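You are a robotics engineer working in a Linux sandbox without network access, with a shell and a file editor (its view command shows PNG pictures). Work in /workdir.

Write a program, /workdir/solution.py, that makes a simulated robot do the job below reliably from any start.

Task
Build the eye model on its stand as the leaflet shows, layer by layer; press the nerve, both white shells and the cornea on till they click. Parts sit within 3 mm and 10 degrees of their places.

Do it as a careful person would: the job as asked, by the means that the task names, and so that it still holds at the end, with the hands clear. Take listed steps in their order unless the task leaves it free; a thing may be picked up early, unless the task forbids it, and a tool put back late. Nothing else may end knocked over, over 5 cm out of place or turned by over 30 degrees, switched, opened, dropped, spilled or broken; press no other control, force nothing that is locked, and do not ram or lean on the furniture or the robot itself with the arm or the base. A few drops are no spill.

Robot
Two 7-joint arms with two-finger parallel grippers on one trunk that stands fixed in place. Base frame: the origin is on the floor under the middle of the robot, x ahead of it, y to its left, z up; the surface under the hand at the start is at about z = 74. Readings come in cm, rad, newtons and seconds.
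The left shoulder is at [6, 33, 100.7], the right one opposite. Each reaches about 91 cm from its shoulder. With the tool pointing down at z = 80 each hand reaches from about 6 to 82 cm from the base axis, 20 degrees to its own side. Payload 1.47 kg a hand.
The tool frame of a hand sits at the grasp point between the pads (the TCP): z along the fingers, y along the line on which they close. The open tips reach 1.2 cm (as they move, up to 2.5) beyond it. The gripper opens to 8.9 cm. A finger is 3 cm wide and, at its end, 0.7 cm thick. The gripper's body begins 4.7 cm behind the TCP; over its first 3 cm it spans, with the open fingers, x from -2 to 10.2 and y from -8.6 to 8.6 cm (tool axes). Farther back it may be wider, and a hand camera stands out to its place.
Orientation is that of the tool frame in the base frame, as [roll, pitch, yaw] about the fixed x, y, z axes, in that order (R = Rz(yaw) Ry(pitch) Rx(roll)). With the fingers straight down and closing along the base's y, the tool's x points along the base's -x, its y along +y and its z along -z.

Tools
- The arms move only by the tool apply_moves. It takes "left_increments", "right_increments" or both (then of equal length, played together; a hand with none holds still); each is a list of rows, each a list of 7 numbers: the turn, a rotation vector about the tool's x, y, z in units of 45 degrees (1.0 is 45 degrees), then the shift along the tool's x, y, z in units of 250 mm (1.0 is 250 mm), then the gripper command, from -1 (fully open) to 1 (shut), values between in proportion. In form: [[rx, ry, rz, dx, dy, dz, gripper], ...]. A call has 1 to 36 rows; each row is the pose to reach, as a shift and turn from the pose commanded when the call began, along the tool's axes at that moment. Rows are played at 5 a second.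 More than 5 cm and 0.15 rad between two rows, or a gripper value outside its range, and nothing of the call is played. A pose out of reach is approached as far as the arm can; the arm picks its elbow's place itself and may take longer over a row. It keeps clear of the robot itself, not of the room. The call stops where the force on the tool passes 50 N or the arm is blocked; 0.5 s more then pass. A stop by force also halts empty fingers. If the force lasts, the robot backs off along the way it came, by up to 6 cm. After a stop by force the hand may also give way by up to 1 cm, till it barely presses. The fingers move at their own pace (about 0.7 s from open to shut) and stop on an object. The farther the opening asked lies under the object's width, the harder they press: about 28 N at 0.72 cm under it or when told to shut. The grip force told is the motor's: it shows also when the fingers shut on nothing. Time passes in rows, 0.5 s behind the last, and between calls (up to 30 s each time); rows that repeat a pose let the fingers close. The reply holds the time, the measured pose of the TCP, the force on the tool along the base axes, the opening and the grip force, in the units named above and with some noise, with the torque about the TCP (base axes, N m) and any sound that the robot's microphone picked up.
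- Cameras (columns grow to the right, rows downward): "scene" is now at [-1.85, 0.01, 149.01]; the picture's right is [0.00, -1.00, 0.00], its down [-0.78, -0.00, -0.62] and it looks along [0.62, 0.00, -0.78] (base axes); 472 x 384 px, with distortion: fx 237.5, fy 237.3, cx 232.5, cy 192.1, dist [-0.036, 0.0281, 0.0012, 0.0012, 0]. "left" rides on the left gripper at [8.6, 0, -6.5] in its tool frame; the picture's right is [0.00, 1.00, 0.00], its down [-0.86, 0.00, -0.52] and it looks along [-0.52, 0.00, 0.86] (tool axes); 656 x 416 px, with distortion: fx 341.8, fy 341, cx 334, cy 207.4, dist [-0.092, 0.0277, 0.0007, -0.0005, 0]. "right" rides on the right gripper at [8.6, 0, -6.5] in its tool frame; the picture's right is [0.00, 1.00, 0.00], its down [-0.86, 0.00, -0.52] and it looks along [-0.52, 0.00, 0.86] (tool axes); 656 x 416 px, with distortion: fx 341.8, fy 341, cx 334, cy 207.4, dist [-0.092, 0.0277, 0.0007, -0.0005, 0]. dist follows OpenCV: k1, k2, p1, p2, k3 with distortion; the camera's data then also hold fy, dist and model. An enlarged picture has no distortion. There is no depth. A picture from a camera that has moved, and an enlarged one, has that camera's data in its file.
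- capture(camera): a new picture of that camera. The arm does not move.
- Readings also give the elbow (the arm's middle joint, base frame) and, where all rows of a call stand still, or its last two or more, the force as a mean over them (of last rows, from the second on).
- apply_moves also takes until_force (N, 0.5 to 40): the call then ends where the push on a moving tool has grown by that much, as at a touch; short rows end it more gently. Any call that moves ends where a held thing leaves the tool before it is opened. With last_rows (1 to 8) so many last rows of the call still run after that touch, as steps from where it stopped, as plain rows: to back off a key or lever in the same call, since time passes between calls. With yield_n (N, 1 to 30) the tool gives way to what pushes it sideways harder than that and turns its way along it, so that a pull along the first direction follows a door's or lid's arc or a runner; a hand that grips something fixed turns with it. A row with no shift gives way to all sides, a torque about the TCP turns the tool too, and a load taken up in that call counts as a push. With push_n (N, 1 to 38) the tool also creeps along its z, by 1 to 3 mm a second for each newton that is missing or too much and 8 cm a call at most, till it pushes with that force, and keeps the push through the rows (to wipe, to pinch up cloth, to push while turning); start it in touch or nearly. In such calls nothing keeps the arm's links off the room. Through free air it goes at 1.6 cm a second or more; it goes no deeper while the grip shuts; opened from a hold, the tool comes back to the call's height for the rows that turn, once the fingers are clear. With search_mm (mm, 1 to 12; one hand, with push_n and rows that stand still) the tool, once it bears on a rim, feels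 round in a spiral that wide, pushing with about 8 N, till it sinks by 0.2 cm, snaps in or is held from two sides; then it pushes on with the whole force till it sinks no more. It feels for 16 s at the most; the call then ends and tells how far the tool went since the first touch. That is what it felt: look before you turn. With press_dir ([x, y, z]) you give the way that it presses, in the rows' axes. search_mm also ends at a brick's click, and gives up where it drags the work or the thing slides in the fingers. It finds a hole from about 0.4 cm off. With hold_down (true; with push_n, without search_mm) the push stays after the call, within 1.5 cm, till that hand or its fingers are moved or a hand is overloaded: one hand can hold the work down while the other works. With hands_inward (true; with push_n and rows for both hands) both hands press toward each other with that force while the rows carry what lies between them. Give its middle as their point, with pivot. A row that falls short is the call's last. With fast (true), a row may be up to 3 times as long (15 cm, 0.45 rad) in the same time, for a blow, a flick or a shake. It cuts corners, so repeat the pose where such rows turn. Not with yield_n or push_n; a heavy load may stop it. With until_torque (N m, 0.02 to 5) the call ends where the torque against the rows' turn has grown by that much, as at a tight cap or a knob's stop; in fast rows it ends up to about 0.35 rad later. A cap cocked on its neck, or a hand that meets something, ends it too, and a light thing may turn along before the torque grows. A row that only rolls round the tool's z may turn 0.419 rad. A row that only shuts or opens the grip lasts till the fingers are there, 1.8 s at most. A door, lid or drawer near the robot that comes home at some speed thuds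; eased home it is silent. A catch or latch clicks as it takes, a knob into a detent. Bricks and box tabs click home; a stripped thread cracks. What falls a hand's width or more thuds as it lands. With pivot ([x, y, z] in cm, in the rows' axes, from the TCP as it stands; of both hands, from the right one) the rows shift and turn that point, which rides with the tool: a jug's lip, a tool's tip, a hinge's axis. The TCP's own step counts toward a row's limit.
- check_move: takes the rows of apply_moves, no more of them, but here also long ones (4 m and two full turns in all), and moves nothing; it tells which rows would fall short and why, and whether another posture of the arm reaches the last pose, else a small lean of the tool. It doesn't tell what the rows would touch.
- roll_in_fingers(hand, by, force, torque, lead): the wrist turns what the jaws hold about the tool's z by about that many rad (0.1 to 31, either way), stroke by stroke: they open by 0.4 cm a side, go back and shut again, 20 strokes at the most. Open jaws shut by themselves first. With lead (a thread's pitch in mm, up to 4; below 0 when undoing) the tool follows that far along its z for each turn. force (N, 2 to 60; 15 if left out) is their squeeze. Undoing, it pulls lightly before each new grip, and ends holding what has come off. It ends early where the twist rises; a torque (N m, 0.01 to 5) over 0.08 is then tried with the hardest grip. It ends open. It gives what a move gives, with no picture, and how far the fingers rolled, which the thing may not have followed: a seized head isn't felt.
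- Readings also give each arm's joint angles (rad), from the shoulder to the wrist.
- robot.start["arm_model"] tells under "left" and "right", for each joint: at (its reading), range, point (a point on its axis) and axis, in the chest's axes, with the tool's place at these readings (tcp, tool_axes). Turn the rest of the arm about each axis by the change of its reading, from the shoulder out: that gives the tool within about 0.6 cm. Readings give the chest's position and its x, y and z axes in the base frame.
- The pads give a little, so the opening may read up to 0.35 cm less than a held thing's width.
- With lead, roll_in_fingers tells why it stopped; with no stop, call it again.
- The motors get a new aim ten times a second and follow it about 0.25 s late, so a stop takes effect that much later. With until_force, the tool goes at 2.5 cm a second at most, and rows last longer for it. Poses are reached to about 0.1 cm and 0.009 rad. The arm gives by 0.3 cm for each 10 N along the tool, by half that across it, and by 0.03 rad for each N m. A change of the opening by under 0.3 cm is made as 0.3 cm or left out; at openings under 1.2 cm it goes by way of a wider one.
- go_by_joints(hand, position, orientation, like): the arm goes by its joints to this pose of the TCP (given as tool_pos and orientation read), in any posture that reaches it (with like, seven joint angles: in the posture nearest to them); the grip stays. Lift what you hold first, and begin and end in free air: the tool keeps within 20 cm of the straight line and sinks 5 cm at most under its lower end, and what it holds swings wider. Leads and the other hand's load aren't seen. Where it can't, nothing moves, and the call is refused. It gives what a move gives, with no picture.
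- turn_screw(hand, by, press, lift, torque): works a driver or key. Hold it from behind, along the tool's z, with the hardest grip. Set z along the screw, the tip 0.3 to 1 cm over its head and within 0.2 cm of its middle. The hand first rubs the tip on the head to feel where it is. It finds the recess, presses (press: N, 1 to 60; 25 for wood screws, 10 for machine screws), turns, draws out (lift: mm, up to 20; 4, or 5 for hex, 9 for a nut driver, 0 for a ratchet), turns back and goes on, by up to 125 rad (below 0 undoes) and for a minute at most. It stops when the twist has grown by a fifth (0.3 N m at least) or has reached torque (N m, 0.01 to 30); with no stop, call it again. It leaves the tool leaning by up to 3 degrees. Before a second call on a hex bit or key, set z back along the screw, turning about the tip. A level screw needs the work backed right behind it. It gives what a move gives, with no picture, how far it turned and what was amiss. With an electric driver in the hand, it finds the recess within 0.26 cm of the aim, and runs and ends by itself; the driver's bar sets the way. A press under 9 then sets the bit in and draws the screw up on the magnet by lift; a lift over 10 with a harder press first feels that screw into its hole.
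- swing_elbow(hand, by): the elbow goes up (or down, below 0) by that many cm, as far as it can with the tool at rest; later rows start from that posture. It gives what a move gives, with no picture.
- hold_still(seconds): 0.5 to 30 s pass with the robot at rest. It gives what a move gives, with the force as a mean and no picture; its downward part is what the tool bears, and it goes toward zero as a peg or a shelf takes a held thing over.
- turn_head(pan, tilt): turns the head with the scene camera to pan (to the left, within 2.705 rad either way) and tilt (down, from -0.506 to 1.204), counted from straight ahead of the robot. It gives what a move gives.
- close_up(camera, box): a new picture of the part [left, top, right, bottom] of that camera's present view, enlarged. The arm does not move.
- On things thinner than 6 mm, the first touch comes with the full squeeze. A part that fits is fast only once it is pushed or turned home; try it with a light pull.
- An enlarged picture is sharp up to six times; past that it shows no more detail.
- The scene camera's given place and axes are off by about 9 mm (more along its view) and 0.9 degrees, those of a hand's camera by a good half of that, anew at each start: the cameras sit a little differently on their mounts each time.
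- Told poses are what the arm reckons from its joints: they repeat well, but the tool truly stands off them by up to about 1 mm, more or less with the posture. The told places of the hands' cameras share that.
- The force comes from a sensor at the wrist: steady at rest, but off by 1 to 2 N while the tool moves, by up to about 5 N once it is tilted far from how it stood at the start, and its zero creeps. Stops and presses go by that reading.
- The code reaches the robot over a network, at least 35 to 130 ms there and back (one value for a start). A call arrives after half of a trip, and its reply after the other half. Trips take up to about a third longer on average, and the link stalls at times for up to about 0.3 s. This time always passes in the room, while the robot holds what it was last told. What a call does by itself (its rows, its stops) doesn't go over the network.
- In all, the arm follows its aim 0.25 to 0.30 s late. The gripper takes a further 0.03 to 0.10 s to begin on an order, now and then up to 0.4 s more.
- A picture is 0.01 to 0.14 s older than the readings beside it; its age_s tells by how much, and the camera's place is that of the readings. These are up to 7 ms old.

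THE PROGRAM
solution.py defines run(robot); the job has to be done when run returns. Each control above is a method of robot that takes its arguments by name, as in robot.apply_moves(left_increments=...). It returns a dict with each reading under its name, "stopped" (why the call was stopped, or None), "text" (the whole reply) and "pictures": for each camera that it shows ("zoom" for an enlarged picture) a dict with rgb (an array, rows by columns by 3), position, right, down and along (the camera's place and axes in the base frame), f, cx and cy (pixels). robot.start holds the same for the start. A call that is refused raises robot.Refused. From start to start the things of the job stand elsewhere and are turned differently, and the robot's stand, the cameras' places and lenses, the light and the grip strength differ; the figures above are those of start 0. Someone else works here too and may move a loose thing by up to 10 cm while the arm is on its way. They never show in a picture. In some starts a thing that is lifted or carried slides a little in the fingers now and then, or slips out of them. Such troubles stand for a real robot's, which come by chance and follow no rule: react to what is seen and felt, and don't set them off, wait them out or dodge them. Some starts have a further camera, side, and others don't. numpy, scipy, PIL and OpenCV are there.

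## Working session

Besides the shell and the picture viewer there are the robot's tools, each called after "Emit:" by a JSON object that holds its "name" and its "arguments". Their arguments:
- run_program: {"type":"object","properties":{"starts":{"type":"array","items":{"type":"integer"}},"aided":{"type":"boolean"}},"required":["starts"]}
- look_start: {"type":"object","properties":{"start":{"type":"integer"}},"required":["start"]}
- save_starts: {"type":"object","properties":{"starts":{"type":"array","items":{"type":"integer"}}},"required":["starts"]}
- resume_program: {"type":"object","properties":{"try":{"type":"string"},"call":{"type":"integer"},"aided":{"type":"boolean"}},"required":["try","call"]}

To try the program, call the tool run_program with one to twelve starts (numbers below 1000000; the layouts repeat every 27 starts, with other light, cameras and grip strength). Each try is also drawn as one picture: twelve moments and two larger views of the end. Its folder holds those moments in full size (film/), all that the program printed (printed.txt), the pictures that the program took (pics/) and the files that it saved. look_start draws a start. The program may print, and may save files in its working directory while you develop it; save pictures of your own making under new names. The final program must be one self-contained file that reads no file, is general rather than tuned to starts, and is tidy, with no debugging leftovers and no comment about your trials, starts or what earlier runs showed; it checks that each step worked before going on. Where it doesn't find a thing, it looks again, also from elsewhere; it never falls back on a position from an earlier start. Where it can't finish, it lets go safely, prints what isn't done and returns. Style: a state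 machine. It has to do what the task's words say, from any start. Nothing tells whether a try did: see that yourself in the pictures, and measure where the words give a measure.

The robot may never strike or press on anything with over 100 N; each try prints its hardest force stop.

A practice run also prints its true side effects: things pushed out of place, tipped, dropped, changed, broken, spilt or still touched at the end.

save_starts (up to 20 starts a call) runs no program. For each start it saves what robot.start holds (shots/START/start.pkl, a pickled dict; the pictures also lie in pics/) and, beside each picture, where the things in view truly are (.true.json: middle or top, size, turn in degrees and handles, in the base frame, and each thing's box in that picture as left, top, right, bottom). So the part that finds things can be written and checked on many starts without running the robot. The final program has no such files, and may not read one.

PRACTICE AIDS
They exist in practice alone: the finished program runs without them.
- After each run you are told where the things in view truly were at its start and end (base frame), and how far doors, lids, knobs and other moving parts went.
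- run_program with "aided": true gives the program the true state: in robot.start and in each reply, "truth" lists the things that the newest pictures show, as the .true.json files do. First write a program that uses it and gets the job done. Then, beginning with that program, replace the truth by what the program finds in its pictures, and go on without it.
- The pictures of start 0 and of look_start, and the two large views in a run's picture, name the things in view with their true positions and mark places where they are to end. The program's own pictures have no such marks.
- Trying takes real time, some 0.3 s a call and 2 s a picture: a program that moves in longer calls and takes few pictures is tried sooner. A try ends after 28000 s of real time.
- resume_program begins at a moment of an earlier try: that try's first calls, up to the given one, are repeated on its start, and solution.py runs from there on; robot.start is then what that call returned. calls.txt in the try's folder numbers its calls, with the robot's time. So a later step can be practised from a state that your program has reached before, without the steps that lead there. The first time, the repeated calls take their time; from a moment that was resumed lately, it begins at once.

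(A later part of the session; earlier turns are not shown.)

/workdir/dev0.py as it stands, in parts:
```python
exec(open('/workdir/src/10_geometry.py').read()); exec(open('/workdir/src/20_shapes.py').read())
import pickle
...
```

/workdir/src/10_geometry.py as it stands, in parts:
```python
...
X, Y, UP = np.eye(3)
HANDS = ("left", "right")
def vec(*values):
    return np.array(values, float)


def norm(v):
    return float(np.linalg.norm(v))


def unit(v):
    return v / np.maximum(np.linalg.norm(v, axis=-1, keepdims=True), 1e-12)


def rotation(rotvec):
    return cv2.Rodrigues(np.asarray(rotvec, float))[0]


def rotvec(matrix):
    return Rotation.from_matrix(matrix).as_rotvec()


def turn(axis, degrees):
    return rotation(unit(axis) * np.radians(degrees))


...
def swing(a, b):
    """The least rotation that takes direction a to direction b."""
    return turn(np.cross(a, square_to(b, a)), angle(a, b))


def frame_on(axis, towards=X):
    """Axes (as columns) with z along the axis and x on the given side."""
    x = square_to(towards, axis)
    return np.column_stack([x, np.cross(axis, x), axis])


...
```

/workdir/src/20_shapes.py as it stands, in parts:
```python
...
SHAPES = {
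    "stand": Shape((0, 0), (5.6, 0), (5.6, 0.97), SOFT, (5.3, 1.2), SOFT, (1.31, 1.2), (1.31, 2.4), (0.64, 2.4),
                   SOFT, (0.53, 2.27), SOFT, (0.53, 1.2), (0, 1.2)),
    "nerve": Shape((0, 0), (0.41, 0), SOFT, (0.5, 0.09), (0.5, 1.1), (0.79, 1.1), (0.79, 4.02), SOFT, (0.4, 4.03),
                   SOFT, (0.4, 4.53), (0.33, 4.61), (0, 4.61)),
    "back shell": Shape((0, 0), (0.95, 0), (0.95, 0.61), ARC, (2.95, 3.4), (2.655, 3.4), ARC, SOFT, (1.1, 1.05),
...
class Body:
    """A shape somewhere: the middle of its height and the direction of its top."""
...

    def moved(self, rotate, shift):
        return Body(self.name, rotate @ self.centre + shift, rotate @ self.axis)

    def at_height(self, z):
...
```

```bash
cd /workdir; python - <<'E'
import re
s=open('src/10_geometry.py').read()
s=s.rstrip()+'''


def heading(v):
    return float(np.degrees(np.arctan2(v[1], v[0])))


def grid(*ranges):
    return np.stack(np.meshgrid(*ranges, indexing="ij"), -1)


class Pose:
    """A frame: its origin and its axes as columns. With @ it places points, frames and bodies."""

    def __init__(self, at=(0, 0, 0), axes=np.eye(3)):
        self.at, self.axes = np.array(at, float), np.array(axes, float)

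    def __matmul__(self, other):
        if isinstance(other, np.ndarray):
            return self.at + other @ self.axes.T
        return other.placed(self)

    def placed(self, frame):
        return Pose(frame @ self.at, frame.axes @ self.axes)

    def inverse(self):
        return Pose(-self.at @ self.axes, self.axes.T)

    def shifted(self, by):
        return Pose(self.at + by, self.axes)

    def turned(self, rotate, about):
        return Pose(about + rotate @ (self.at - about), rotate @ self.axes)


'''
open('src/10_geometry.py','w').write(s)
s=open('src/20_shapes.py').read()
s=s.replace('''    def moved(self, rotate, shift):
        return Body(self.name, rotate @ self.centre + shift, rotate @ self.axis)
''','''    def placed(self, frame):
        return Body(self.name, frame @ self.centre, frame.axes @ self.axis)
''')
open('src/20_shapes.py','w').write(s.rstrip()+'\n\n\n')
E
cat > src/30_view.py <<'E'
# ---------------------------------------------------------------- pictures

CAMERA = Pose((8.6, 0, -6.5), np.column_stack([Y, unit(vec(-0.8564, 0, -0.5163)), unit(vec(-0.5163, 0, 0.8564))]))
WIDEST = 8.88
PAD = 1.5  # half of a finger's width


def tip_depth(opening):
    """How far the fingertips reach beyond the TCP; they swing on an arc."""
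    return np.sqrt(30.25 - (opening / 2 - 0.9) ** 2) - 3.0


def finger_thickness(behind_tip):
    return np.interp(behind_tip, (0, 1.0, 2.2, 3.8, 6.0), (0.7, 0.75, 1.35, 1.5, 3.5))


class Camera:
    """Where a hand's camera sits in the frame of the fingers, and what it shows for the bare table."""

    def __init__(self):
        self.mount = CAMERA
        self.white = np.zeros(3)


class View:
    """A picture, with the pose and the opening of the hand that took it."""

    def __init__(self, picture, camera, opening):
        u, _, vt = np.linalg.svd(np.column_stack([picture["right"], picture["down"], picture["along"]]))
        self.tool = Pose(picture["position"], u @ vt) @ CAMERA.inverse()
        self.camera, self.opening = camera, opening
        self.focal = vec(picture["f"], picture.get("fy", picture["f"]))
        self.middle = vec(picture["cx"], picture["cy"])
        self.lens = picture.get("dist")
        self.image = np.log(cv2.GaussianBlur(picture["rgb"].astype(np.float32), (0, 0), 0.7) + 14)
        self.size = vec(*self.image.shape[1::-1])

    @property
    def eye(self):
        return self.tool @ self.camera.mount.at

    def pixel_at(self, point):
        """The width of a pixel, in cm, at that point."""
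        return norm(point - self.eye) / self.focal[0]

    def project(self, points):
        seen = (self.tool @ self.camera.mount).inverse() @ points
        flat = np.clip(seen[..., :2] / np.maximum(seen[..., 2:], 0.1), -3, 3)
        if self.lens is not None:
            k1, k2, p1, p2 = self.lens[:4]
            r2, xy = (flat ** 2).sum(-1, keepdims=True), flat[..., :1] * flat[..., 1:]
            skew = 2 * xy * (p1, p2) + (r2 + 2 * flat ** 2) * (p2, p1)
            flat = flat * (1 + k1 * r2 + k2 * r2 ** 2) + skew
        return flat * self.focal + self.middle

    def sample(self, points):
        """Log colours at a two-dimensional array of points."""
        pixels = self.project(points).astype(np.float32)
        return cv2.remap(self.image, pixels, None, cv2.INTER_LINEAR, borderMode=cv2.BORDER_REPLICATE)

    def frames(self, points):
        pixels = self.project(points)
        return ((pixels > 2) & (pixels < self.size - 3)).all(-1)

    def shows(self, points, margin=0.1):
        """Which points are in the picture and not behind a finger."""
        eye = self.camera.mount.at
        rays = self.tool.inverse() @ points - eye
        clear = self.frames(points)
        for x in np.linspace(-PAD - margin, PAD + margin, 7):
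            part = (x - eye[0]) / np.minimum(rays[..., 0], -1e-6)
            out = np.abs(eye[1] + part * rays[..., 1]) - self.opening / 2
            behind = tip_depth(self.opening) - eye[2] - part * rays[..., 2]
            clear &= ~((part < 1) & (behind > -margin) & (out > -margin) & (out < finger_thickness(behind) + margin))
        return clear

    def find_edges(self, points, tangents, reach):
        """For each point of a model: the direction across its edge, how far off the picture has it, and how clearly."""
        across = unit(np.cross(tangents, points - self.eye))
        pixel = self.pixel_at(points.mean(0))
        reach = max(reach, 3 * pixel)
        steps = np.linspace(-reach, reach, 2 * int(min(reach / pixel, 16)) + 5)
        line = points[:, None] + steps[:, None] * across[:, None]
        side = tangents[:, None] * max(0.03, pixel)
        profile = sum(self.sample(line + k * side) for k in (-1, 0, 1)) / 3
        rise = np.linalg.norm(profile[:, 2:] - profile[:, :-2], axis=2)
        peaks = (rise[:, 1:-1] >= rise[:, 2:]) & (rise[:, 1:-1] > rise[:, :-2])
        merit = peaks * rise[:, 1:-1] * np.exp(-2 * (steps[2:-2] / reach) ** 2)
        best, each = merit.argmax(1), np.arange(len(points))
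        before, top, after = (rise[each, best + k] for k in range(3))
        between = np.clip(0.5 * (before - after) / np.minimum(before - 2 * top + after, -1e-9), -1, 1)
        clearness = (merit.max(1) > 0) * top ** 2 / (top ** 2 + 0.07 ** 2)
        return across, steps[best + 2] + between * (steps[1] - steps[0]), clearness


E
cat > src/40_hand.py <<'E'
# ---------------------------------------------------------------- the hands

FINGERS_DOWN = np.diag([-1.0, 1.0, -1.0])
TIDY_POSTURE = [0.1, -0.3, 0.0, 2.2, 0.0, 1.2, -2.6]


def tool_axes(yaw, lean=0.0):
    """Fingers down with the camera towards the robot, turned by yaw; a lean lowers the camera."""
    return turn(UP, yaw) @ FINGERS_DOWN @ turn(Y, -lean)


class Hand:
    """One arm. Poses are those of the fingers, as the hand's camera reports them."""

    def __init__(self, robot, side):
        self.robot, self.side, self.sign = robot, side, 1 if side == "left" else -1
        self.shoulder = vec(*robot.start["chest position"]) + robot.start["arm_model"][side]["point"][0]
        self.camera, self.offset, self.asked = Camera(), Pose(), WIDEST
        self._note(robot.start)

    def _note(self, reply):
        self.reply = reply
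        self.told = Pose(reply[self.side + "_tool_pos"],
                         Rotation.from_euler("xyz", reply[self.side + "_orientation"]).as_matrix())
        self.pose = self.told @ self.offset
        self.opening = reply[self.side + "_opening"]
        self.joints = reply[self.side + "_joint angles"]

    def look(self):
        view = View(self.robot.capture(camera=self.side)["pictures"][self.side], self.camera, self.opening)
        self.pose, self.offset = view.tool, self.told.inverse() @ view.tool
        return view

    def zoom(self, point, radius):
        """An enlarged picture of what lies round the point, or None if the camera doesn't face it."""
        wide = View(self.robot.start["pictures"][self.side], self.camera, self.opening)
        wide.tool = self.pose
        if not wide.frames(point):
            return None
        around = wide.project(point + radius * frame_on(unit(point - wide.eye))[:, :2].T[[0, 0, 1, 1]] * vec(1, -1, 1, -1)[:, None])
        middle = wide.project(point)
        half = max(np.linalg.norm(around - middle, axis=1).max(), 20)
        box = np.concatenate([np.maximum(middle - half, 0), np.minimum(middle + half, wide.size)])
        view = View(self.robot.close_up(camera=self.side, box=box.tolist())["pictures"]["zoom"], self.camera, self.opening)
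        self.pose, self.offset = view.tool, self.told.inverse() @ view.tool
        return view

    def winding(self, pose):
        """How far the wrist is rolled from its stop (0 to 360 degrees), and the tool's lean as a rotation vector."""
        lean = swing(-UP, pose.axes[:, 2])
        yaw = heading(-lean.T @ pose.axes[:, 0])
        return self.sign * (yaw - self._bearing(pose.at, lean)) % 360, rotvec(lean)

    def _bearing(self, at, lean):
        return heading(at + 25 * lean[:, 2] - self.shoulder)

    def _path(self, goals, step, degrees):
        """Poses through the goals. The wrist rolls the way round that stays off its stop."""
        at, (wound, lean) = self.pose.at, self.winding(self.pose)
        wound += 360 * round((180 + np.degrees(self.joints[6]) - wound) / 360)
        poses = []
        for goal in goals:
            goal_wound, goal_lean = self.winding(goal)
            if abs(goal_wound - wound) > 335:
                goal_wound -= np.copysign(360, goal_wound - wound)
            swept = abs(self.sign * (goal_wound - wound) + self._bearing(goal.at, rotation(goal_lean))
                        - self._bearing(at, rotation(lean))) + np.degrees(norm(goal_lean - lean))
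            count = int(max(norm(goal.at - at) / step, swept / degrees)) + 1
            start_yaw = self._bearing(at, rotation(lean)) + self.sign * wound
            goal_yaw = self._bearing(goal.at, rotation(goal_lean)) + self.sign * goal_wound
            for k in np.arange(1, count + 1) / count:
                axes = rotation(lean + k * (goal_lean - lean)) @ tool_axes(start_yaw + k * (goal_yaw - start_yaw))
                poses.append(Pose(at + k * (goal.at - at), axes))
            at, wound, lean = goal.at, goal_wound, goal_lean
        return poses

    def _rows(self, poses, start, openings=None):
        rows = []
        for pose, opening in zip(poses, openings or [self.asked] * len(poses)):
            step = start.inverse() @ pose
            grip = float(np.clip(1 - 2 * opening / WIDEST, -1, 1))
            rows.append([*(rotvec(step.axes) / (np.pi / 4)).tolist(), *(step.at / 25).tolist(), grip])
        return {self.side + "_increments": rows}

    def _play(self, poses, openings=None, **options):
        self._note(self.robot.apply_moves(**self._rows(poses, self.pose, openings), **options))
        return not self.reply["stopped"]

    def reaches(self, *goals):
        reply = self.robot.check_move(**self._rows(self._path(goals, 30, 40), self.pose))
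        return not any("fall short" in key for key in reply)

    def go(self, *goals, step=4.0, opening=None, **options):
        """Moves through the goals; tells whether the last one was reached."""
        self.asked = self.asked if opening is None else min(opening, WIDEST)
        poses = self._path(goals, step, 8.0)
        for first in range(0, len(poses), 22):
            if not self._play(poses[first:first + 22], **options):
                return False
        return norm(self.pose.at - goals[-1].at) < 0.4 and norm(rotvec(self.pose.axes.T @ goals[-1].axes)) < 0.04

    def go_by_joints(self, goal):
        try:
            self._note(self.robot.go_by_joints(hand=self.side, position=goal.at.tolist(), like=TIDY_POSTURE,
                                               orientation=Rotation.from_matrix(goal.axes).as_euler("xyz").tolist()))
        except self.robot.Refused:
            return self.go(goal)
        return not self.reply["stopped"]

    def set_fingers(self, opening, step=0.35):
        """Opens or shuts the fingers gently."""
        start, self.asked = self.opening, min(opening, WIDEST)
        count = min(int(abs(self.asked - start) / step) + 1, 8)
        openings = np.linspace(start, self.asked, count + 1)[1:].tolist() + [self.asked]
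        self._play([self.pose] * len(openings), openings)

    def push(self, force, rows=4, **options):
        self._play([self.pose] * rows, push_n=force, **options)


E
cat > build.sh <<'E'
#!/bin/bash
# build.sh [extra files]: concatenates the sources (or the given list) into solution.py
cd /workdir; cat "$@" > solution.py; python -m py_compile solution.py && wc -l solution.py
E
chmod +x build.sh
cat > exp/logger.py <<'E'
import pickle, time
np.set_printoptions(suppress=True, linewidth=200, precision=2)
class Logger:
    """dev only: records calls and pictures"""
    def __init__(s, robot):
        s.r=robot; s.start=robot.start; s.Refused=robot.Refused; s.tag=''; s.f=open('log.pkl','wb'); s.n=0; s.read={k:v for k,v in robot.start.items() if k not in('pictures','text')}
        pickle.dump(dict(call='start',reply=robot.start),s.f)
    def __getattr__(s,name):
        def call(**kw):
            r=getattr(s.r,name)(**kw); s.n+=1
            if 'left_tool_pos' in r: s.read={k:v for k,v in r.items() if k not in('pictures','text')}
            pickle.dump(dict(call=name,n=s.n,kw=kw,reply=dict(r),tag=s.tag,read=s.read),s.f); s.f.flush()
            return r
        return call
NAMES={'model stand':'stand','choroid cup':'choroid','retina cup':'retina','vitreous body':'vitreous','model lens':'lens','ciliary ring':'ring','iris disc':'iris','optic nerve':'nerve','back sclera shell':'back shell','front sclera shell':'front shell','cornea':'cornea'}

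E
cat > exp/collect1.py <<'E'
def look_pose(point, distance, axes):
    return Pose(point - axes @ (CAMERA @ (UP*distance)), axes)
def run(robot):
    robot=Logger(robot); H={s:Hand(robot,s) for s in HANDS}; T={}
    def note():
        pass
    for t in robot.start['truth']: T[t['name']]=t
    for h in H.values():
        ok=h.go_by_joints(Pose((40,30*h.sign,103),tool_axes(25*h.sign))); print(h.side,ok,h.reply['time'],h.joints)
    for h in H.values():
        for k,(x,y,z) in enumerate([(47,27,108),(52,10,106)]):
            ax=tool_axes(10*h.sign,-15); ok=h.go(Pose(vec(x,y*h.sign,z)-ax@CAMERA.at,ax)); print(ok,h.reply['time'],h.joints)
            robot.tag=f'survey{k}'; r=robot.capture(camera=h.side)
            for t in r['truth']: T[t['name']]=t
            for n,t in T.items():
                if n in NAMES and (n=='model stand' or (n in ('choroid cup','ciliary ring','iris disc','optic nerve','back sclera shell'))==(h.side=='left')):
                    robot.tag=f'survey{k} {NAMES[n]}'; h.zoom(vec(*t['centre']),SHAPES[NAMES[n]].reach+1.6)
        c=vec(*T['model stand']['centre'])+UP
        ok=h.go(look_pose(c,17,tool_axes(10*h.sign))); print(ok,h.reply['time'],h.joints)
        robot.tag='close'; h.look(); robot.tag='close stand'; h.zoom(c,2.5)
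        h.go(h.pose.shifted(UP*8),Pose((40,34*h.sign,100),tool_axes(25*h.sign)))
E
./build.sh src/10_geometry.py src/20_shapes.py src/30_view.py src/40_hand.py exp/logger.py exp/collect1.py
```

```text
500 solution.py
```

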